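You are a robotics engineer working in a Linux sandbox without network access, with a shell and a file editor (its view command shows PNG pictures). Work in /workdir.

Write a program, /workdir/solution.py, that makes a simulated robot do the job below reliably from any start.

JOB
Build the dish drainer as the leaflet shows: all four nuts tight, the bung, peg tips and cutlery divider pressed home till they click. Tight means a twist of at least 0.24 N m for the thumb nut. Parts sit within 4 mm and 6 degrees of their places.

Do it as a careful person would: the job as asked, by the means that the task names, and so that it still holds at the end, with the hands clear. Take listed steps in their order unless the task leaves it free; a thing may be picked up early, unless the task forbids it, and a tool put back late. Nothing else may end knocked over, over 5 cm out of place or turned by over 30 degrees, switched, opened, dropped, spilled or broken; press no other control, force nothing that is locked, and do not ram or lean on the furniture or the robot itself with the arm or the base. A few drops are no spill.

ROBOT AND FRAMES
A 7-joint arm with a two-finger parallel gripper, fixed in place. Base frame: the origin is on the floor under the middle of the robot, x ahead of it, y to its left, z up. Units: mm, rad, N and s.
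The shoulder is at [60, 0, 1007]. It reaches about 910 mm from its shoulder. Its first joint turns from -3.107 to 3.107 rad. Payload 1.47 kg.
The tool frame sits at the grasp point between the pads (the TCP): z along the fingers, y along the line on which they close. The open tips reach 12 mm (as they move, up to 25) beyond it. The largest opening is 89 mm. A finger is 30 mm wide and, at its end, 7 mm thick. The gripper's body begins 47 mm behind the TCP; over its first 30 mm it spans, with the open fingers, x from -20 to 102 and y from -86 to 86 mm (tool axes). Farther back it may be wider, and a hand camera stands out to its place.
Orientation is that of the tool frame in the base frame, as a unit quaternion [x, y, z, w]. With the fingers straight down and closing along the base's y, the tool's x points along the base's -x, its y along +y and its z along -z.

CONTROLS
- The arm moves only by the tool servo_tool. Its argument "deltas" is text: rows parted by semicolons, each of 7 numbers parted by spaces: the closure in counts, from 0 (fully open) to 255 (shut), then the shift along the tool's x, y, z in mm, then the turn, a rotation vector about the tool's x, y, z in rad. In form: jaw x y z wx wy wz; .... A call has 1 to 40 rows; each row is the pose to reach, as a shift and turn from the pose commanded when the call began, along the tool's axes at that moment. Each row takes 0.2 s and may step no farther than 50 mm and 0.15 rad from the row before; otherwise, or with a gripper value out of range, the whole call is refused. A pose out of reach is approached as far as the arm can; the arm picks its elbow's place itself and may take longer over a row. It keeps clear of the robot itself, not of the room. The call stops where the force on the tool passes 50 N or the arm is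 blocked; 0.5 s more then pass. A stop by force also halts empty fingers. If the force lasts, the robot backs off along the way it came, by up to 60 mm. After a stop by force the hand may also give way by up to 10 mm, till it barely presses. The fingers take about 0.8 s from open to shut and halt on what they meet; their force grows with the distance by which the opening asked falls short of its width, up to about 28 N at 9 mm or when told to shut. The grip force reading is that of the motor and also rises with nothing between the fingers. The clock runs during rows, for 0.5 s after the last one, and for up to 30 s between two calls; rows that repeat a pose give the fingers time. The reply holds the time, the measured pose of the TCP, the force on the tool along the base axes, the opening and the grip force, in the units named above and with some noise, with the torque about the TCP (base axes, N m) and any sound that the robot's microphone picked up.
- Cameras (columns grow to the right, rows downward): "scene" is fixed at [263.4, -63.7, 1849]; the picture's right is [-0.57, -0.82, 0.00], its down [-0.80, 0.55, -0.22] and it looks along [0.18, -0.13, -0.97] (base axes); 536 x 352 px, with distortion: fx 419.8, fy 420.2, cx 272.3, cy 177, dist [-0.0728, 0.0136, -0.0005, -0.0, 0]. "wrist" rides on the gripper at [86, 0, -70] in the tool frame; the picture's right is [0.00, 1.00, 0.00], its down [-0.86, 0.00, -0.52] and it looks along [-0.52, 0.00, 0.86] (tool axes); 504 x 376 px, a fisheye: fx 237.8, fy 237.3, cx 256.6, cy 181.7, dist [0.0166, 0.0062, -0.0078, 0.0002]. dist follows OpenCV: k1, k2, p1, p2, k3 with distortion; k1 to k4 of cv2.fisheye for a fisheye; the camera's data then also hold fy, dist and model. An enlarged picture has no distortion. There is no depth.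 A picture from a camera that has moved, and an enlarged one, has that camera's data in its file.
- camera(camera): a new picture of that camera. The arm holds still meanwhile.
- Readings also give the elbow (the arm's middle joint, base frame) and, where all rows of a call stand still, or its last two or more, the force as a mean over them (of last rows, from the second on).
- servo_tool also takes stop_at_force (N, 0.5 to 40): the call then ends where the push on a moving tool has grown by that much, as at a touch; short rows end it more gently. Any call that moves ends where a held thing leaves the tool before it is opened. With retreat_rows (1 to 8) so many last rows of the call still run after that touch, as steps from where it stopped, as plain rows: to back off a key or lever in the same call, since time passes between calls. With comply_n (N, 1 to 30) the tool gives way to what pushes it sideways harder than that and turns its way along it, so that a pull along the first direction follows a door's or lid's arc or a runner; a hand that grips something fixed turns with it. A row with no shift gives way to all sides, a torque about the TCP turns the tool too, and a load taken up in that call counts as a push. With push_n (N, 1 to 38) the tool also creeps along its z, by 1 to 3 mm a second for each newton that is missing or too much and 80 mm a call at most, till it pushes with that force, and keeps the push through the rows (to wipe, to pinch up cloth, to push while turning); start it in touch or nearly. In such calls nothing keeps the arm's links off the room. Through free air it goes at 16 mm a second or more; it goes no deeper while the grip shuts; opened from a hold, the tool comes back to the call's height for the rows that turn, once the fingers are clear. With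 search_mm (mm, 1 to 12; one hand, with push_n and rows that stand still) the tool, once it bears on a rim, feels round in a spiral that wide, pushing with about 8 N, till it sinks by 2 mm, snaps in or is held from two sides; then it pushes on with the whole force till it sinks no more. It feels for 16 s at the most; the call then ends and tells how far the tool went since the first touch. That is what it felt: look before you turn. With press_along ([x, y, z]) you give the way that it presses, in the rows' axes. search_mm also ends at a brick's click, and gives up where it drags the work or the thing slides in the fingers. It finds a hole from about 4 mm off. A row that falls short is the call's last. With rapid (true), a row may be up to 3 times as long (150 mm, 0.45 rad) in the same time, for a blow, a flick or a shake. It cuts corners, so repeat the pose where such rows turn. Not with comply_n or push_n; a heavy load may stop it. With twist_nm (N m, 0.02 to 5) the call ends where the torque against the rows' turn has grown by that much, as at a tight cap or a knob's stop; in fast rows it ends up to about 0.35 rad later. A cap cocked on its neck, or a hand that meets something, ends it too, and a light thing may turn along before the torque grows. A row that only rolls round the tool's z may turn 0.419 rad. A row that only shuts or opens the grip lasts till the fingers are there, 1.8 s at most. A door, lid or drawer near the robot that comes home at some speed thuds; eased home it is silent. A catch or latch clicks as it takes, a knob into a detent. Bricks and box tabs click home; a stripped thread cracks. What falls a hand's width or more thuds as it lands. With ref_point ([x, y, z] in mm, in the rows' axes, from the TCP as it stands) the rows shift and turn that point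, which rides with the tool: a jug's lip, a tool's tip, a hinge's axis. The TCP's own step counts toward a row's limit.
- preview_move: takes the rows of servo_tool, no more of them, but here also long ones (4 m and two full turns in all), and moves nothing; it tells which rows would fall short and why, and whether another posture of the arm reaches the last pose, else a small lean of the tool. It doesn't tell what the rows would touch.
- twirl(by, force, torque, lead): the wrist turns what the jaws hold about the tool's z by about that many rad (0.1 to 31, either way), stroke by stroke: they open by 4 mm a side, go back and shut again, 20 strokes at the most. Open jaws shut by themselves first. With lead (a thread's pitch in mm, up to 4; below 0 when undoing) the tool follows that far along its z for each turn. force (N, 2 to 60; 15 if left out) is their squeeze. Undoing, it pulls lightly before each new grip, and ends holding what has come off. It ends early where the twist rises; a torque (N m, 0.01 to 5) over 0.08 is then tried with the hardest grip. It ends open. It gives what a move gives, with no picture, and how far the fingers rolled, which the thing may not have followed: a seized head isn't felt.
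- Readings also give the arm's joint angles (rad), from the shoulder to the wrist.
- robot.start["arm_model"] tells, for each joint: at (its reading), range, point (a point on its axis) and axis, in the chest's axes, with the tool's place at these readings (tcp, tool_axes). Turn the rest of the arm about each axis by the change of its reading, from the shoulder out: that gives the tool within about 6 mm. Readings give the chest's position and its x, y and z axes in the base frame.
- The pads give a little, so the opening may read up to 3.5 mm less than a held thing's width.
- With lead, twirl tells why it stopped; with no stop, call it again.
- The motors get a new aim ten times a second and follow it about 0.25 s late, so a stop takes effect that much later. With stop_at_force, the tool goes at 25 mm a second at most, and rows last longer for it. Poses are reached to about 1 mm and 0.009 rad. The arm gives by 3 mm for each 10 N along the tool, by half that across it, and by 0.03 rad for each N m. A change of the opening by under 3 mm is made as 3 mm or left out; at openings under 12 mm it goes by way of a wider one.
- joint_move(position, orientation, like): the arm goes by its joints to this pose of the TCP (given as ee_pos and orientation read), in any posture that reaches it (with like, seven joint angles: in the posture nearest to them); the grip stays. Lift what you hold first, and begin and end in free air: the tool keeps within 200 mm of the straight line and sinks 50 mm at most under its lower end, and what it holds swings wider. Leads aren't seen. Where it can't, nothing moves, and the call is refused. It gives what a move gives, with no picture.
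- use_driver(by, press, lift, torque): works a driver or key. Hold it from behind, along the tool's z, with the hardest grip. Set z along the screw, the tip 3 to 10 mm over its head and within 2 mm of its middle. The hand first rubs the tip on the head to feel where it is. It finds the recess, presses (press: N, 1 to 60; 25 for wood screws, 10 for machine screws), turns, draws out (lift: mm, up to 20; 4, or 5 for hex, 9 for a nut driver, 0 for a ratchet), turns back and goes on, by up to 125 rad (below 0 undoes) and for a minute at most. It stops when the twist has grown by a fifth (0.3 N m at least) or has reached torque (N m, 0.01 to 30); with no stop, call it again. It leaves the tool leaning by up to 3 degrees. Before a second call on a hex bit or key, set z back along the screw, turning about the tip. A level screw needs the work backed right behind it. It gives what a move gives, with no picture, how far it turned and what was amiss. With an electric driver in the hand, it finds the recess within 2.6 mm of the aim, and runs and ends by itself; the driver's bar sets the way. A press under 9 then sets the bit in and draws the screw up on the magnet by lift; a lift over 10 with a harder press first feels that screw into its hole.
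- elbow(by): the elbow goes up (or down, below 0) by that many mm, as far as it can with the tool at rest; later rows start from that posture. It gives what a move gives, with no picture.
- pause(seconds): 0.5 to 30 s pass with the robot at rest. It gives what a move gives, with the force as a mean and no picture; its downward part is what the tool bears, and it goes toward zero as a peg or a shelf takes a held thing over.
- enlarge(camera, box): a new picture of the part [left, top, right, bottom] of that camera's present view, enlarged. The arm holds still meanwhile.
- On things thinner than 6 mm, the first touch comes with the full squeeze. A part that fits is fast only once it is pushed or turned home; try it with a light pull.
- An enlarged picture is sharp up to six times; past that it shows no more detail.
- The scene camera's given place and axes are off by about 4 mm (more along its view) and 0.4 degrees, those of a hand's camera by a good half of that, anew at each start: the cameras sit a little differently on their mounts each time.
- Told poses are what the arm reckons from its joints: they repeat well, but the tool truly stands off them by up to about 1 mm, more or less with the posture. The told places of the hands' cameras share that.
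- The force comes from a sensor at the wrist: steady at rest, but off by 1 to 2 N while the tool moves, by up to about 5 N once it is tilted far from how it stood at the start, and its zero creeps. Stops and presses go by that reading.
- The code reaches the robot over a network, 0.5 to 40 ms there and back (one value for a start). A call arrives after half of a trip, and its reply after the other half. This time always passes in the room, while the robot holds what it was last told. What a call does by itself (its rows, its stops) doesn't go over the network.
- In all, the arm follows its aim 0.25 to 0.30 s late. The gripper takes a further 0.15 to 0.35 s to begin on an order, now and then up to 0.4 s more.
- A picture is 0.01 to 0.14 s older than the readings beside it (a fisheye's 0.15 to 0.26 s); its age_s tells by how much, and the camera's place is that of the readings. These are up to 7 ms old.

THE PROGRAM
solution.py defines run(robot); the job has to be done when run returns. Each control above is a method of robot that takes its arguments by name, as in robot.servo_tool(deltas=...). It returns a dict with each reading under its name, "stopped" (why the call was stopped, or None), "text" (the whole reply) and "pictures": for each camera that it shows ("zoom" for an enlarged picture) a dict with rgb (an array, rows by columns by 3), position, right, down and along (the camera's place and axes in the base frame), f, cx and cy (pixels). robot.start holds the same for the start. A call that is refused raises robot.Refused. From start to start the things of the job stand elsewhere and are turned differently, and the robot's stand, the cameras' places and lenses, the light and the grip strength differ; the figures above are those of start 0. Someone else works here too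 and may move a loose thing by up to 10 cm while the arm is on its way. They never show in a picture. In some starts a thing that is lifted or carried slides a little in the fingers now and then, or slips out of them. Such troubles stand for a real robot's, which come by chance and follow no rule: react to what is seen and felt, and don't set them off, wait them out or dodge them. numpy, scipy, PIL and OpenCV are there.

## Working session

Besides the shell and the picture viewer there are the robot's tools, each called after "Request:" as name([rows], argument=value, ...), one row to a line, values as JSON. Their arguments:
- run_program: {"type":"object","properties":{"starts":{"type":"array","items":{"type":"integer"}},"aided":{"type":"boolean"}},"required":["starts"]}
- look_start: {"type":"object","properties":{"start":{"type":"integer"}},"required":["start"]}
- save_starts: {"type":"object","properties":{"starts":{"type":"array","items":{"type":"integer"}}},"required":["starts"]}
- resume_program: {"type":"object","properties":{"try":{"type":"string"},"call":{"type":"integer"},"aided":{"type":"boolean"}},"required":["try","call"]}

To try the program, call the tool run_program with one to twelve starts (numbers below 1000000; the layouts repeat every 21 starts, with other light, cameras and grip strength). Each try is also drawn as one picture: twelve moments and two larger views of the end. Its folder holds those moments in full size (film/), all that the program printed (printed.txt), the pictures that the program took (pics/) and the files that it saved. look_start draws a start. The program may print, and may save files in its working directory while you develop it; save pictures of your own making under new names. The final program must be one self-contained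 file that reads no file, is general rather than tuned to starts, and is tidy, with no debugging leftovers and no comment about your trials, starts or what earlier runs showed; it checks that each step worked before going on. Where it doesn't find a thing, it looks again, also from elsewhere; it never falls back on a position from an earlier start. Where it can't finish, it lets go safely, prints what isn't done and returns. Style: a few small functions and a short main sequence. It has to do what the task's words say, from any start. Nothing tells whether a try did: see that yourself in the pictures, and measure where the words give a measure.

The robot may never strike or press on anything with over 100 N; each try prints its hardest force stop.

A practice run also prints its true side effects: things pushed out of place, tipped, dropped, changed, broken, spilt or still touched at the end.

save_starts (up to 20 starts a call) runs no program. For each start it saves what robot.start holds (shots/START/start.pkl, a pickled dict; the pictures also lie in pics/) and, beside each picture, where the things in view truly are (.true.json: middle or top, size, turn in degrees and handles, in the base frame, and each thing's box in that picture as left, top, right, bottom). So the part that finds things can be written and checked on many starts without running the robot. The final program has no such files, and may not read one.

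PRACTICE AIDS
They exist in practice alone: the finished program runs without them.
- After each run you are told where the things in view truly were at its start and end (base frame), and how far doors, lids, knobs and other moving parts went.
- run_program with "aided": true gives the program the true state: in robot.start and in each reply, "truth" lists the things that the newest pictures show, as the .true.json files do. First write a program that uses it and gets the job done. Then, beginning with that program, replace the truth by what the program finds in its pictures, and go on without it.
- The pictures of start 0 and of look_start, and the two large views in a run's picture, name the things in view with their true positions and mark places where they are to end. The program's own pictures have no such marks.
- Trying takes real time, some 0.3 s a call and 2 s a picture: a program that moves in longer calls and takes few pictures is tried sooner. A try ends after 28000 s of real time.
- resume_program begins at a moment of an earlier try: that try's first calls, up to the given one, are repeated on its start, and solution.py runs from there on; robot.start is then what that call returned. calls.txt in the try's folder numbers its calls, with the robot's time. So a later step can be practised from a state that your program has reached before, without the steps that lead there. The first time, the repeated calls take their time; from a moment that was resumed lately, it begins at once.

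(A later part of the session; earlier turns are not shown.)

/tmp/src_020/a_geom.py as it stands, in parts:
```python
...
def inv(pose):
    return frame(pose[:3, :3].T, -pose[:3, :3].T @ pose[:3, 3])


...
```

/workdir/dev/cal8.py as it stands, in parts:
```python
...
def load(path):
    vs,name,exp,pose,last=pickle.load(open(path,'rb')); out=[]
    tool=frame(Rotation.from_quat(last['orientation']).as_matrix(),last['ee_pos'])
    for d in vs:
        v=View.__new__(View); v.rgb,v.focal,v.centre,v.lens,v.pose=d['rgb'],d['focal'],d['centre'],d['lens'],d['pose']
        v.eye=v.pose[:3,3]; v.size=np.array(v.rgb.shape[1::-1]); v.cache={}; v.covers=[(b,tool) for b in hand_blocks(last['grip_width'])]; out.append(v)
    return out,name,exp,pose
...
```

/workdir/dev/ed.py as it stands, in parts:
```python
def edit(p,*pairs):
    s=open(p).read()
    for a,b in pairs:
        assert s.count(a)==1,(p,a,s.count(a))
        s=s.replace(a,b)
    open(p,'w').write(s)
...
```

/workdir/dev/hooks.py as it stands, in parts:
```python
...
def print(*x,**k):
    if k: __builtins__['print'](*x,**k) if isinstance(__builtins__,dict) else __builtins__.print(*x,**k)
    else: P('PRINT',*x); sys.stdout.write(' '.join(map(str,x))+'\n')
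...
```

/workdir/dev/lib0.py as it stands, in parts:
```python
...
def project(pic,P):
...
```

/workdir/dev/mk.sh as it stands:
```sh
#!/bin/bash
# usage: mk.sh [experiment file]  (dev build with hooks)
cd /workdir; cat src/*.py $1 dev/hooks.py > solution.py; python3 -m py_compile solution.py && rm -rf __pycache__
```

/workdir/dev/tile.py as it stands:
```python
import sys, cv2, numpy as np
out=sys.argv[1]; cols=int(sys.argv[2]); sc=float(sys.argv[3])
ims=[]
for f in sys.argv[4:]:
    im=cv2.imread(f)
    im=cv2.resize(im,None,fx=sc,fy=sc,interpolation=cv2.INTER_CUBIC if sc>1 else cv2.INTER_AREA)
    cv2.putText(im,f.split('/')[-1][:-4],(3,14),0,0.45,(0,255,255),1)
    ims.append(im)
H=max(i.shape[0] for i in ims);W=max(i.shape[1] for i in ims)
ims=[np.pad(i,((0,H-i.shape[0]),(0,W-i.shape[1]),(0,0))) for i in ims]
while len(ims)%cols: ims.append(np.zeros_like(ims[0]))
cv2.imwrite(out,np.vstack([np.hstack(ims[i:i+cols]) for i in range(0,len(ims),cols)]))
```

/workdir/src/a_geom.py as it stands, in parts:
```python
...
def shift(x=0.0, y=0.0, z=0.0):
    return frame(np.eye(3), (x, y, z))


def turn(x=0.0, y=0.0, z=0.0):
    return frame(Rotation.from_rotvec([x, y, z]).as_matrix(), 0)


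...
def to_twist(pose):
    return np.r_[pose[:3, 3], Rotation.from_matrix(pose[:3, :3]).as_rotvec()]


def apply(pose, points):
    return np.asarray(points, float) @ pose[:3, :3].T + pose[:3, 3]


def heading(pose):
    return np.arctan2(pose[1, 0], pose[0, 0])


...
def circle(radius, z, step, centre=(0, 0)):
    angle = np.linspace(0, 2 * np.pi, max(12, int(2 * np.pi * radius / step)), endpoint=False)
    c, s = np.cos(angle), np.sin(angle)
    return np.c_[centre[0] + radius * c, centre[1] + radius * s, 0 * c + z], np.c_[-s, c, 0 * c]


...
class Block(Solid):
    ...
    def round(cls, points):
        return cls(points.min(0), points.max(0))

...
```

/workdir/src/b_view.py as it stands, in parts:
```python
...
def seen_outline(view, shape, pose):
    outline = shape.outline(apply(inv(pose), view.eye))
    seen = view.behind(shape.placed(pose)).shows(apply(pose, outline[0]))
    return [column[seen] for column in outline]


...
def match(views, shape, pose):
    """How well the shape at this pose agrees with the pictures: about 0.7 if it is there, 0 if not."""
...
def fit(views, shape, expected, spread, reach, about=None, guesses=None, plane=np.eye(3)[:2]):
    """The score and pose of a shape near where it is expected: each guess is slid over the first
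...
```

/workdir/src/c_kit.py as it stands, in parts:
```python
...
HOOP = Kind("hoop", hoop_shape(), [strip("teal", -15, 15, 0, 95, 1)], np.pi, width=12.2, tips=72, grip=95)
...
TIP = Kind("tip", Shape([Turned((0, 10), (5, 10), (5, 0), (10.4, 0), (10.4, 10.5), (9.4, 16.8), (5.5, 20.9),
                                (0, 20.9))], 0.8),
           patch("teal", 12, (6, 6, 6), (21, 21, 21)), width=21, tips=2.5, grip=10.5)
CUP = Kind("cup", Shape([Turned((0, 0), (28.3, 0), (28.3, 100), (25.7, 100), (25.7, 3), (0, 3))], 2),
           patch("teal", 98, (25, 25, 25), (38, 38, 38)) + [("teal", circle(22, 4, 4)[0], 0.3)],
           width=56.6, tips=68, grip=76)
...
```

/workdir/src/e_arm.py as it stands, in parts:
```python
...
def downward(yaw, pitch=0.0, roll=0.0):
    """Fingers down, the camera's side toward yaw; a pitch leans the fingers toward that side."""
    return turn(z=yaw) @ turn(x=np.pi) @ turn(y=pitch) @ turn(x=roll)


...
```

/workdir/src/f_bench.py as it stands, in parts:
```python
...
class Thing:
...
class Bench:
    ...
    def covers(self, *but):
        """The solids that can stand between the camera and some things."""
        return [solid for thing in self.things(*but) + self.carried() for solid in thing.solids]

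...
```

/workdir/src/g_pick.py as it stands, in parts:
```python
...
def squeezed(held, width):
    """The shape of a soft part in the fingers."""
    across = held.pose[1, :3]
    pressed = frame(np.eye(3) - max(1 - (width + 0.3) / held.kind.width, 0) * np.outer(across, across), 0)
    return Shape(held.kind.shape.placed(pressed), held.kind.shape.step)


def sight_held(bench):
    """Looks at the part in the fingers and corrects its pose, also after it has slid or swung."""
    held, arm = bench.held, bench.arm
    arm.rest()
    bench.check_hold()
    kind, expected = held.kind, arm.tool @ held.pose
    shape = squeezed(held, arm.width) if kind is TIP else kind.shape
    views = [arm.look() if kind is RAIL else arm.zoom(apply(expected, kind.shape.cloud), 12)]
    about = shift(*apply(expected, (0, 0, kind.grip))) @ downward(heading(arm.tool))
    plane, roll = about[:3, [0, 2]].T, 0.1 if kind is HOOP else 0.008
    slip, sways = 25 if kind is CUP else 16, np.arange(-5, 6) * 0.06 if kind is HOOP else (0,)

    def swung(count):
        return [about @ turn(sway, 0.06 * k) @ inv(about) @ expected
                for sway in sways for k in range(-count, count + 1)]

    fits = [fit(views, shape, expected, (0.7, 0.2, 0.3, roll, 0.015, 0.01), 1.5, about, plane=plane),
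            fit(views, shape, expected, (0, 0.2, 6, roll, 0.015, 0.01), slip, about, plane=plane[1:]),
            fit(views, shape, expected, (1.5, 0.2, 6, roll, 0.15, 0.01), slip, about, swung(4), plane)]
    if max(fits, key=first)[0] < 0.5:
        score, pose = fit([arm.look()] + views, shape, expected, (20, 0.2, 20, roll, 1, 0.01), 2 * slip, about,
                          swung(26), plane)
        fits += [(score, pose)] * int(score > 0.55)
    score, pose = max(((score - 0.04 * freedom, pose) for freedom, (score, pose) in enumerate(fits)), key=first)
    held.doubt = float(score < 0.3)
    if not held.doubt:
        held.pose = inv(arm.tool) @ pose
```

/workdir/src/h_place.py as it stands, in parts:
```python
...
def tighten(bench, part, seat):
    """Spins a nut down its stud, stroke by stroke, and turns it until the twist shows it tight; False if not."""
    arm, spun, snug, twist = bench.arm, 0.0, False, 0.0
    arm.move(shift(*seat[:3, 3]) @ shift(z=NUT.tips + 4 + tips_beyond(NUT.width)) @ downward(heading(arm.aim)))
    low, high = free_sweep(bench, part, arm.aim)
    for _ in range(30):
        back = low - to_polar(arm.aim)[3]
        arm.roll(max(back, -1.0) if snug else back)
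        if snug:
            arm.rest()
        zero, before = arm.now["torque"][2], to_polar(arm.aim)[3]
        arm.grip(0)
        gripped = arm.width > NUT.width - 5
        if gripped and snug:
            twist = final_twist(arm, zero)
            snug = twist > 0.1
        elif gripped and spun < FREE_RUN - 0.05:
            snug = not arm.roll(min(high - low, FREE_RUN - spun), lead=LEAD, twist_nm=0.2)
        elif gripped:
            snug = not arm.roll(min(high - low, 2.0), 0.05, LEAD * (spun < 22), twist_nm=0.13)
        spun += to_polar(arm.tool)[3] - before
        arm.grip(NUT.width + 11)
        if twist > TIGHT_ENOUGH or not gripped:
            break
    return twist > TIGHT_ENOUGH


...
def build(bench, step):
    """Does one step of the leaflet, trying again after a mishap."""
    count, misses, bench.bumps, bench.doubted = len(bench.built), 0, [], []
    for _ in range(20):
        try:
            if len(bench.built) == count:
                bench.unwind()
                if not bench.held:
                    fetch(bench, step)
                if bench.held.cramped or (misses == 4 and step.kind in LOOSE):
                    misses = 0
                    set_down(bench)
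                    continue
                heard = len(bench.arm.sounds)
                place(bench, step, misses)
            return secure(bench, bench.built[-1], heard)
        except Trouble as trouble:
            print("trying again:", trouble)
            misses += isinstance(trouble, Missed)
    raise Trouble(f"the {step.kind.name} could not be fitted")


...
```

```bash
cd /workdir && cat > dev/hoopb.py <<'E'
import sys; args=sys.argv[1:]; sys.argv=['x']; __name__='m'
exec(open('dev/cal8.py').read())
items=[g for g in pickle.load(open('dev/hoopset.pkl','rb')) if g['ok']]
kind,shape=HOOP,HOOP.shape
def setup(views,expected):
    tool=views[0].covers[0][1]
    about = shift(*apply(expected, (0, 0, kind.grip))) @ downward(heading(tool))
    return about, about[:3,[0,2]].T
def old(views,expected,second=None):
    about,plane=setup(views,expected); roll=0.1; slip=16; sways=np.arange(-5,6)*0.06
    def swung(count): return [about @ turn(sway, 0.06 * k) @ inv(about) @ expected for sway in sways for k in range(-count, count + 1)]
    fits = [fit(views, shape, expected, (0.7, 0.2, 0.3, roll, 0.015, 0.01), 1.5, about, plane=plane),
            second(views,expected,about,plane,swung) if second else fit(views, shape, expected, (0, 0.2, 6, roll, 0.015, 0.01), slip, about, plane=plane[1:])]
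    key=(id(views[0]),expected.tobytes())
    if key not in third: third.clear(); third[key]=fit(views, shape, expected, (1.5, 0.2, 6, roll, 0.15, 0.01), slip, about, swung(4), plane)
    fits.append(third[key])
    k=int(np.argmax([s-0.04*i for i,(s,_) in enumerate(fits)]))
    return fits[k]+(k,)
third={}
S=(0, 0.2, 6, 0.1, 0.015, 0.01)
V={'old':lambda v,e:old(v,e),
 'sway':lambda v,e:old(v,e,lambda v,e,a,p,sw:fit(v,shape,e,S,16,a,sw(0),p[1:])),
 'fine':lambda v,e:old(v,e,lambda v,e,a,p,sw:fit(v,shape,e,S,16,a,[a@turn(x)@inv(a)@e for x in np.arange(-10,11)*0.03],p[1:])),
 'finez':lambda v,e:old(v,e,lambda v,e,a,p,sw:fit(v,shape,e,S,4,a,[shift(z=z)@a@turn(x)@inv(a)@e for x in np.arange(-8,9)*0.03 for z in (6,0,-6,-12,-18)],p[1:])),
}
if __name__=='m' and args:
    rng=np.random.default_rng(int(args[0])); res={k:[] for k in V}
    for g in items[int(args[0])::int(args[1])]:
        views,_,_,ref=load(g['dir']+'fits/%03d.pkl'%g['fits'][g['best']][0])
        about,_=setup(views,ref)
        for dz in (rng.uniform(2,9),rng.uniform(9,18)):
            e=shift(z=dz)@about@turn(rng.uniform(-0.09,0.09),rng.normal()*0.006)@inv(about)@ref
            for k,f in V.items():
                t=time.process_time(); s,p,which=f(views,e)
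                feet=[(45,0,0),(-45,0,0)]; d=apply(p,feet)-apply(ref,feet)
                res[k].append((dz,np.linalg.norm(d[:,:2],axis=1).max(),np.abs(d[:,2]).max(),s,which,time.process_time()-t))
    for k,r in res.items():
        r=np.array(r)
        print(k,len(r),*['| %s: xy>2 %d  xy>5 %d z>3 %d s<.5 %d'%(n,(q[:,1]>2).sum(),(q[:,1]>5).sum(),(q[:,2]>3).sum(),(q[:,3]<.5).sum()) for n,q in (('small',r[r[:,0]<9]),('large',r[r[:,0]>=9]))],np.bincount(r[:,4].astype(int)),'%.1fs'%r[:,5].mean())
E
export OMP_NUM_THREADS=1 OPENBLAS_NUM_THREADS=1; (timeout 560 python dev/hoopb.py 0 6 > /tmp/h0.txt 2>&1 & timeout 560 python dev/hoopb.py 3 6 > /tmp/h1.txt 2>&1; wait); cat /tmp/h0.txt /tmp/h1.txt
```

```text
old 80 | small: xy>2 10  xy>5 6 z>3 5 s<.5 0 | large: xy>2 12  xy>5 7 z>3 10 s<.5 0 [ 1 38 41] 1.9s
sway 80 | small: xy>2 0  xy>5 0 z>3 0 s<.5 0 | large: xy>2 3  xy>5 1 z>3 2 s<.5 0 [ 1 76  3] 0.1s
fine 80 | small: xy>2 0  xy>5 0 z>3 0 s<.5 0 | large: xy>2 1  xy>5 1 z>3 1 s<.5 0 [ 1 78  1] 0.2s
finez 80 | small: xy>2 0  xy>5 0 z>3 0 s<.5 0 | large: xy>2 0  xy>5 0 z>3 0 s<.5 0 [ 1 79] 0.5s
old 80 | small: xy>2 4  xy>5 3 z>3 3 s<.5 0 | large: xy>2 13  xy>5 9 z>3 12 s<.5 0 [ 1 44 35] 1.9s
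sway 80 | small: xy>2 0  xy>5 0 z>3 1 s<.5 0 | large: xy>2 4  xy>5 2 z>3 4 s<.5 0 [ 1 75  4] 0.1s
fine 80 | small: xy>2 0  xy>5 0 z>3 1 s<.5 0 | large: xy>2 4  xy>5 1 z>3 2 s<.5 0 [ 1 75  4] 0.2s
finez 80 | small: xy>2 0  xy>5 0 z>3 1 s<.5 0 | large: xy>2 0  xy>5 0 z>3 0 s<.5 0 [ 1 79] 0.5s
```

```bash
cd /workdir && cat > dev/hoopc.py <<'E'
import sys; A=sys.argv[1:]; sys.argv=['x']
exec(open('dev/hoopb.py').read())
items=pickle.load(open('dev/hoopset.pkl','rb'))
new=lambda v,e,a,p,sw:fit(v,shape,e,S,4,a,[shift(z=z)@a@turn(x)@inv(a)@e for x in np.arange(-8,9)*0.03 for z in (6,0,-6,-12,-18)],p[1:])
os=__import__('os'); os.makedirs('/tmp/ov',exist_ok=True)
for g in items[int(A[0])::2]:
    views,_,e,_=load(g['dir']+'fits/%03d.pkl'%g['fits'][0][0]); about,plane=setup(views,e)
    s,p=new(views,e,about,plane,None)
    sc=[g['fits'][0][1],s-0.04,g['fits'][2][1]-0.08]; k=int(np.argmax(sc))
    if k!=g['best'] or k==1:
        t=to_twist(inv(e@shift(z=95))@p@shift(z=95))
        print(g['dir'][5:],g['fits'],g['best'],'->',k,'%.2f'%s,t[:3],np.degrees(t[3:]),g['next'][-22:] if not g['ok'] else 'OK')
        im=views[0].rgb[:,:,::-1].copy()
        for u in views[0].project(apply(p,seen_outline(views[0],shape,p)[0])): cv2.circle(im,(int(u[0]*16),int(u[1]*16)),8,(0,0,255),-1,cv2.LINE_AA,4)
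        cv2.imwrite('/tmp/ov/%s_%03d.jpg'%(g['dir'][-4:-1],g['fits'][0][0]),im)
E
export OMP_NUM_THREADS=1 OPENBLAS_NUM_THREADS=1; (python dev/hoopc.py 0 > /tmp/h0.txt 2>&1 & python dev/hoopc.py 1 > /tmp/h1.txt 2>&1; wait); cat /tmp/h0.txt /tmp/h1.txt | sort
```

```text
046_start104/ [(114, 0.39), (115, 0.54), (116, 0.71)] 2 -> 1 0.71 [ 0.  -0.1  2.6] [-2.9 -0.1  0.1] s moved in the fingers
051_start101/ [(140, 0.42), (141, 0.45), (142, 0.53)] 2 -> 1 0.51 [-0.  -0.3 -4.8] [-1.3 -0.6  0.5] s moved in the fingers
051_start113/ [(100, 0.2), (101, 0.33), (102, 0.6)] 2 -> 1 0.63 [-0.   0.  -6.6] [ 4.5 -0.1  0.7] s moved in the fingers
051_start115/ [(108, 0.36), (109, 0.37), (110, 0.64)] 2 -> 1 0.60 [ 0.   0.1 -0.5] [ 3.5 -0.7 -0.1] s moved in the fingers
052_start120/ [(231, 0.25), (232, 0.36), (233, 0.6)] 2 -> 1 0.61 [-0.   0.1 -6.3] [ 3.1 -0.7  0.8] s moved in the fingers
052_start123/ [(121, 0.37), (122, 0.39), (123, 0.7)] 2 -> 1 0.69 [ 0.  -0.  -0.7] [-4.  -0.3  0.1] s moved in the fingers
052_start126/ [(130, 0.54), (131, 0.66), (132, 0.59)] 1 -> 1 0.68 [-0.  -0.2 -2.6] [-1.4 -0.1  0.5] OK
052_start127/ [(79, 0.61), (80, 0.67), (81, 0.59)] 1 -> 0 0.64 [ 0.  -0.3  1.2] [ 2.6  0.1 -0.2] OK
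052_start127/ [(97, 0.41), (98, 0.43), (99, 0.6)] 2 -> 1 0.61 [ 0.  -0.3  0.5] [ 3.5  0.2 -0.1] s moved in the fingers
055_start128/ [(100, 0.4), (101, 0.4), (102, 0.68)] 2 -> 1 0.65 [ 0.   0.1 -0. ] [ 3.2  0.  -0.1] s moved in the fingers
055_start128/ [(113, 0.21), (114, 0.34), (115, 0.62)] 2 -> 1 0.60 [-0.  -0.1 -7. ] [ 5.3 -0.3 -0.1] s moved in the fingers
055_start130/ [(84, 0.39), (85, 0.38), (86, 0.68)] 2 -> 1 0.68 [ 0.  -0.2  0.3] [ 3.7  0.4 -0.2] s moved in the fingers
055_start130/ [(88, 0.47), (89, 0.65), (90, 0.58)] 1 -> 1 0.65 [ 0.  -0.1 -6.2] [ 1.8 -0.  -0.6] s moved in the fingers
055_start137/ [(115, 0.53), (116, 0.52), (117, 0.59)] 0 -> 1 0.57 [ 0.  -0.1 -0.1] [-1.5  0.1  0.6] the hoop did not go in
055_start137/ [(125, 0.6), (126, 0.6), (127, 0.63)] 0 -> 1 0.64 [-0.  -0.  -0.3] [-1.6 -0.3  0.6] OK
057_start149/ [(285, 0.36), (286, 0.39), (287, 0.42)] 0 -> 1 0.42 [ 0.  -0.2 -3. ] [-2.1 -1.   0.2] the hoop did not go in
057_start149/ [(292, 0.42), (293, 0.42), (294, 0.41)] 0 -> 1 0.50 [ 0.  -0.4 -4.7] [-0.9 -1.  -0.5] the hoop did not go in
057_start149/ [(299, 0.41), (300, 0.52), (301, 0.43)] 1 -> 1 0.52 [-0.  -0.3 -4.9] [-0.  -0.4  0. ] the hoop did not go in
057_start149/ [(77, 0.4), (78, 0.4), (79, 0.74)] 2 -> 1 0.74 [ 0.   0.1 -0.6] [ 4.4  0.2 -0.2] s moved in the fingers
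057_start149/ [(90, 0.12), (91, 0.37), (92, 0.34)] 1 -> 1 0.63 [ -0.   -0.1 -17.4] [-11.1   0.2  -0.5] s moved in the fingers
```

```bash
cd /workdir && python dev/tile.py /workdir/dev/t.png 3 0.9 /tmp/ov/149_090.jpg /tmp/ov/149_285.jpg /tmp/ov/149_292.jpg /tmp/ov/113_100.jpg /tmp/ov/120_231.jpg /tmp/ov/101_140.jpg
```

```text
(no output)
```

View /workdir/dev/t.png

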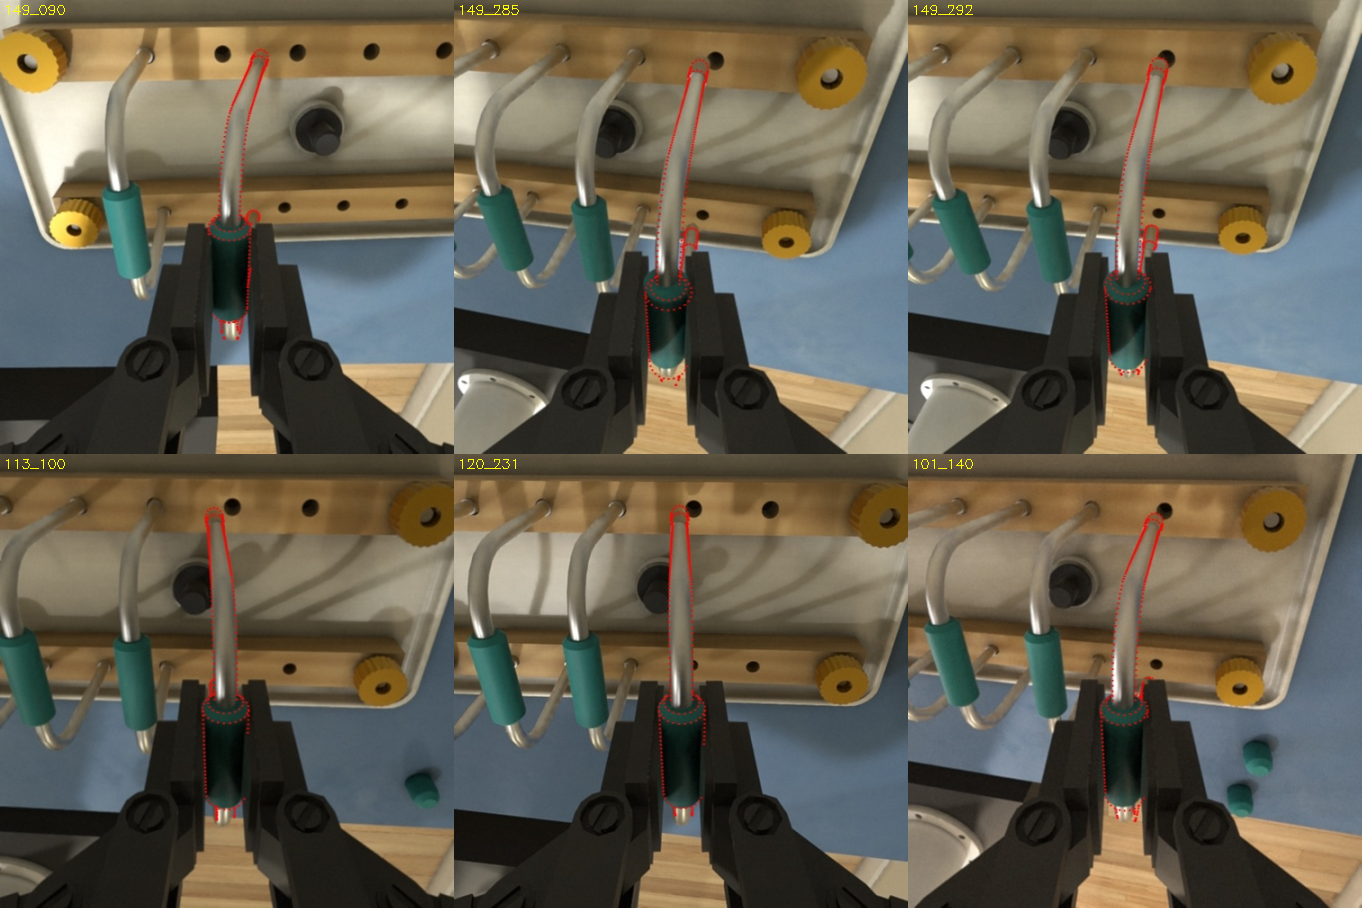

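```bash
cd /workdir && cat > dev/heldb.py <<'E'
import sys; A=sys.argv[1:]; sys.argv=['x']; __name__='m'
exec(open('dev/cal8.py').read())
def groups(name):
    items=[]
    for f in sorted(sum((glob.glob('runs/%s*/out.txt'%r) for r in ('052','055')),[])):
        L=open(f).read().split('\n'); gs=[]
        for i,l in enumerate(L):
            m=re.match(r'\[(\d+) \d+\]\s+fit sight_held %s \[(\d+)\] (\S+)'%name,l)
            if m:
                if gs and gs[-1]['call']==m.group(1): gs[-1]['fits'].append((int(m.group(2)),float(m.group(3))))
                else: gs.append(dict(call=m.group(1),line=i,fits=[(int(m.group(2)),float(m.group(3)))]))
        for g in gs:
            nxt=next((l for l in L[g['line']:] if 'PRINT' in l or 'inserted' in l or 'STATE' in l),'')
            g.update(dir=f[:-7],best=int(np.argmax([s-0.04*i for i,(_,s) in enumerate(g['fits'])])),ok='inserted' in nxt); items.append(g)
    return items
rng=np.random.default_rng(0)
for name in A:
    kind=globals()[name]; its=[g for g in groups(name) if g['ok']]; its=its[::max(1,len(its)//30)]; res={}
    for g in its:
        path=g['dir']+'fits/%03d.pkl'%g['fits'][g['best']][0]
        views,_,_,ref=load(path); last=pickle.load(open(path,'rb'))[4]; tool=views[0].covers[0][1]
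        shape=squeezed(Thing(kind,inv(tool)@ref),last['grip_width']) if kind is TIP else kind.shape
        for dz in (0,rng.uniform(2,8),rng.uniform(8,15)):
            e=shift(z=dz)@ref; about=shift(*apply(e,(0,0,kind.grip)))@downward(heading(tool)); plane=about[:3,[0,2]].T; roll=0.008; slip=25 if kind is CUP else 16
            f0=fit(views,shape,e,(0.7,0.2,0.3,roll,0.015,0.01),1.5,about,plane=plane)
            f2=fit(views,shape,e,(1.5,0.2,6,roll,0.15,0.01),slip,about,[about@turn(0,0.06*k)@inv(about)@e for k in range(-4,5)],plane)
            S=(0,0.2,6,roll,0.015,0.01)
            for tag,f1 in (('old',fit(views,shape,e,S,slip,about,plane=plane[1:])),('new',fit(views,shape,e,S,4,about,[shift(z=-z)@e for z in range(-6,slip+3,6)],plane[1:]))):
                fits=[f0,f1,f2]; k=int(np.argmax([s-0.04*i for i,(s,_) in enumerate(fits)])); d=fits[k][1][:3,3]-ref[:3,3]
                res.setdefault(tag,[]).append((dz,np.hypot(*d[:2]),abs(d[2]),k))
    for tag,r in res.items():
        r=np.array(r); print(name,tag,len(r)//3,*['| %s xy>1 %d z>2 %d'%(n,(q[:,1]>1).sum(),(q[:,2]>2).sum()) for n,q in (('none',r[::3]),('small',r[1::3]),('large',r[2::3]))],np.bincount(r[:,3].astype(int)),flush=True)
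E
export OMP_NUM_THREADS=1 OPENBLAS_NUM_THREADS=1; (python dev/heldb.py NUT TIP PEG > /tmp/h0.txt 2>&1 & python dev/heldb.py BUNG CUP DIVIDER RAIL > /tmp/h1.txt 2>&1; wait); cat /tmp/h0.txt /tmp/h1.txt
```

```text
NUT old 33 | none xy>1 0 z>2 0 | small xy>1 2 z>2 0 | large xy>1 2 z>2 0 [33 59  7]
NUT new 33 | none xy>1 0 z>2 0 | small xy>1 2 z>2 0 | large xy>1 2 z>2 0 [33 62  4]
TIP old 37 | none xy>1 0 z>2 0 | small xy>1 0 z>2 0 | large xy>1 4 z>2 0 [37 70  4]
TIP new 37 | none xy>1 0 z>2 0 | small xy>1 0 z>2 0 | large xy>1 0 z>2 0 [37 74]
PEG old 36 | none xy>1 0 z>2 0 | small xy>1 0 z>2 0 | large xy>1 1 z>2 4 [37 68  3]
PEG new 36 | none xy>1 0 z>2 0 | small xy>1 0 z>2 0 | large xy>1 0 z>2 0 [37 71]
BUNG old 24 | none xy>1 0 z>2 0 | small xy>1 0 z>2 0 | large xy>1 4 z>2 1 [24 44  4]
BUNG new 24 | none xy>1 0 z>2 0 | small xy>1 0 z>2 0 | large xy>1 0 z>2 0 [24 48]
CUP old 24 | none xy>1 0 z>2 0 | small xy>1 0 z>2 0 | large xy>1 1 z>2 2 [25 44  3]
CUP new 24 | none xy>1 0 z>2 0 | small xy>1 0 z>2 0 | large xy>1 0 z>2 0 [25 47]
DIVIDER old 24 | none xy>1 0 z>2 0 | small xy>1 0 z>2 0 | large xy>1 0 z>2 0 [24 48]
DIVIDER new 24 | none xy>1 0 z>2 0 | small xy>1 0 z>2 0 | large xy>1 0 z>2 0 [24 48]
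RAIL old 30 | none xy>1 0 z>2 0 | small xy>1 3 z>2 0 | large xy>1 0 z>2 0 [33 57]
RAIL new 30 | none xy>1 0 z>2 0 | small xy>1 3 z>2 0 | large xy>1 0 z>2 0 [33 57]
```

```bash
cd /workdir && python - <<'E'
exec(open('dev/ed.py').read())
edit('src/g_pick.py',
('''    slip, sways = 25 if kind is CUP else 16, np.arange(-5, 6) * 0.06 if kind is HOOP else (0,)

    def swung(count):
        return [about @ turn(sway, 0.06 * k) @ inv(about) @ expected
                for sway in sways for k in range(-count, count + 1)]

''','''    slip, sways = 25 if kind is CUP else 16, np.arange(-10, 11) * 0.03 if kind is HOOP else (0,)
    slid = [about @ shift(z=drop) @ turn(sway) @ inv(about) @ expected
            for sway in sways for drop in range(-6, slip + 3, 6)]

    def swung(count):
        return [about @ turn(sway, 0.06 * k) @ inv(about) @ expected
                for sway in sways[::2] for k in range(-count, count + 1)]

'''),
('''(0, 0.2, 6, roll, 0.015, 0.01), slip, about, plane=plane[1:]),''','''(0, 0.2, 6, roll, 0.015, 0.01), 4, about, slid, plane[1:]),'''))
edit('src/h_place.py',('''    for _ in range(20):
        try:
            if len(bench.built) == count:''','''    for _ in range(30):
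        try:
            if len(bench.built) == count:'''))
E
grep -n "def downward" -A6 src/*.py; grep -n "def turn" -A4 src/a_geom.py; python - <<'E'
import glob
exec(''.join(open(f).read() for f in sorted(glob.glob('/workdir/src/*.py'))))
print(downward(0.7).round(2))
E
diff <(cat src/*.py) backup/solution_056_clean.py; bash dev/mk.sh
```

```text
src/e_arm.py:28:def downward(yaw, pitch=0.0, roll=0.0):
src/e_arm.py-29-    """Fingers down, the camera's side toward yaw; a pitch leans the fingers toward that side."""
src/e_arm.py-30-    return turn(z=yaw) @ turn(x=np.pi) @ turn(y=pitch) @ turn(x=roll)
src/e_arm.py-31-
src/e_arm.py-32-
src/e_arm.py-33-def bearing(point):
src/e_arm.py-34-    return np.arctan2(point[1] - SHOULDER[1], point[0] - SHOULDER[0])
44:def turn(x=0.0, y=0.0, z=0.0):
45-    return frame(Rotation.from_rotvec([x, y, z]).as_matrix(), 0)
46-
47-
48-def onto(a, b):
[[ 0.76  0.64  0.    0.  ]
 [ 0.64 -0.76 -0.    0.  ]
 [ 0.    0.   -1.    0.  ]
 [ 0.    0.    0.    1.  ]]
1697,1699c1697
<     slip, sways = 25 if kind is CUP else 16, np.arange(-10, 11) * 0.03 if kind is HOOP else (0,)
<     slid = [about @ shift(z=drop) @ turn(sway) @ inv(about) @ expected
<             for sway in sways for drop in range(-6, slip + 3, 6)]
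---
>     slip, sways = 25 if kind is CUP else 16, np.arange(-5, 6) * 0.06 if kind is HOOP else (0,)
1703c1701
<                 for sway in sways[::2] for k in range(-count, count + 1)]
---
>                 for sway in sways for k in range(-count, count + 1)]
1706c1704
<             fit(views, shape, expected, (0, 0.2, 6, roll, 0.015, 0.01), 4, about, slid, plane[1:]),
---
>             fit(views, shape, expected, (0, 0.2, 6, roll, 0.015, 0.01), slip, about, plane=plane[1:]),
1981c1979
<     for _ in range(30):
---
>     for _ in range(20):
```

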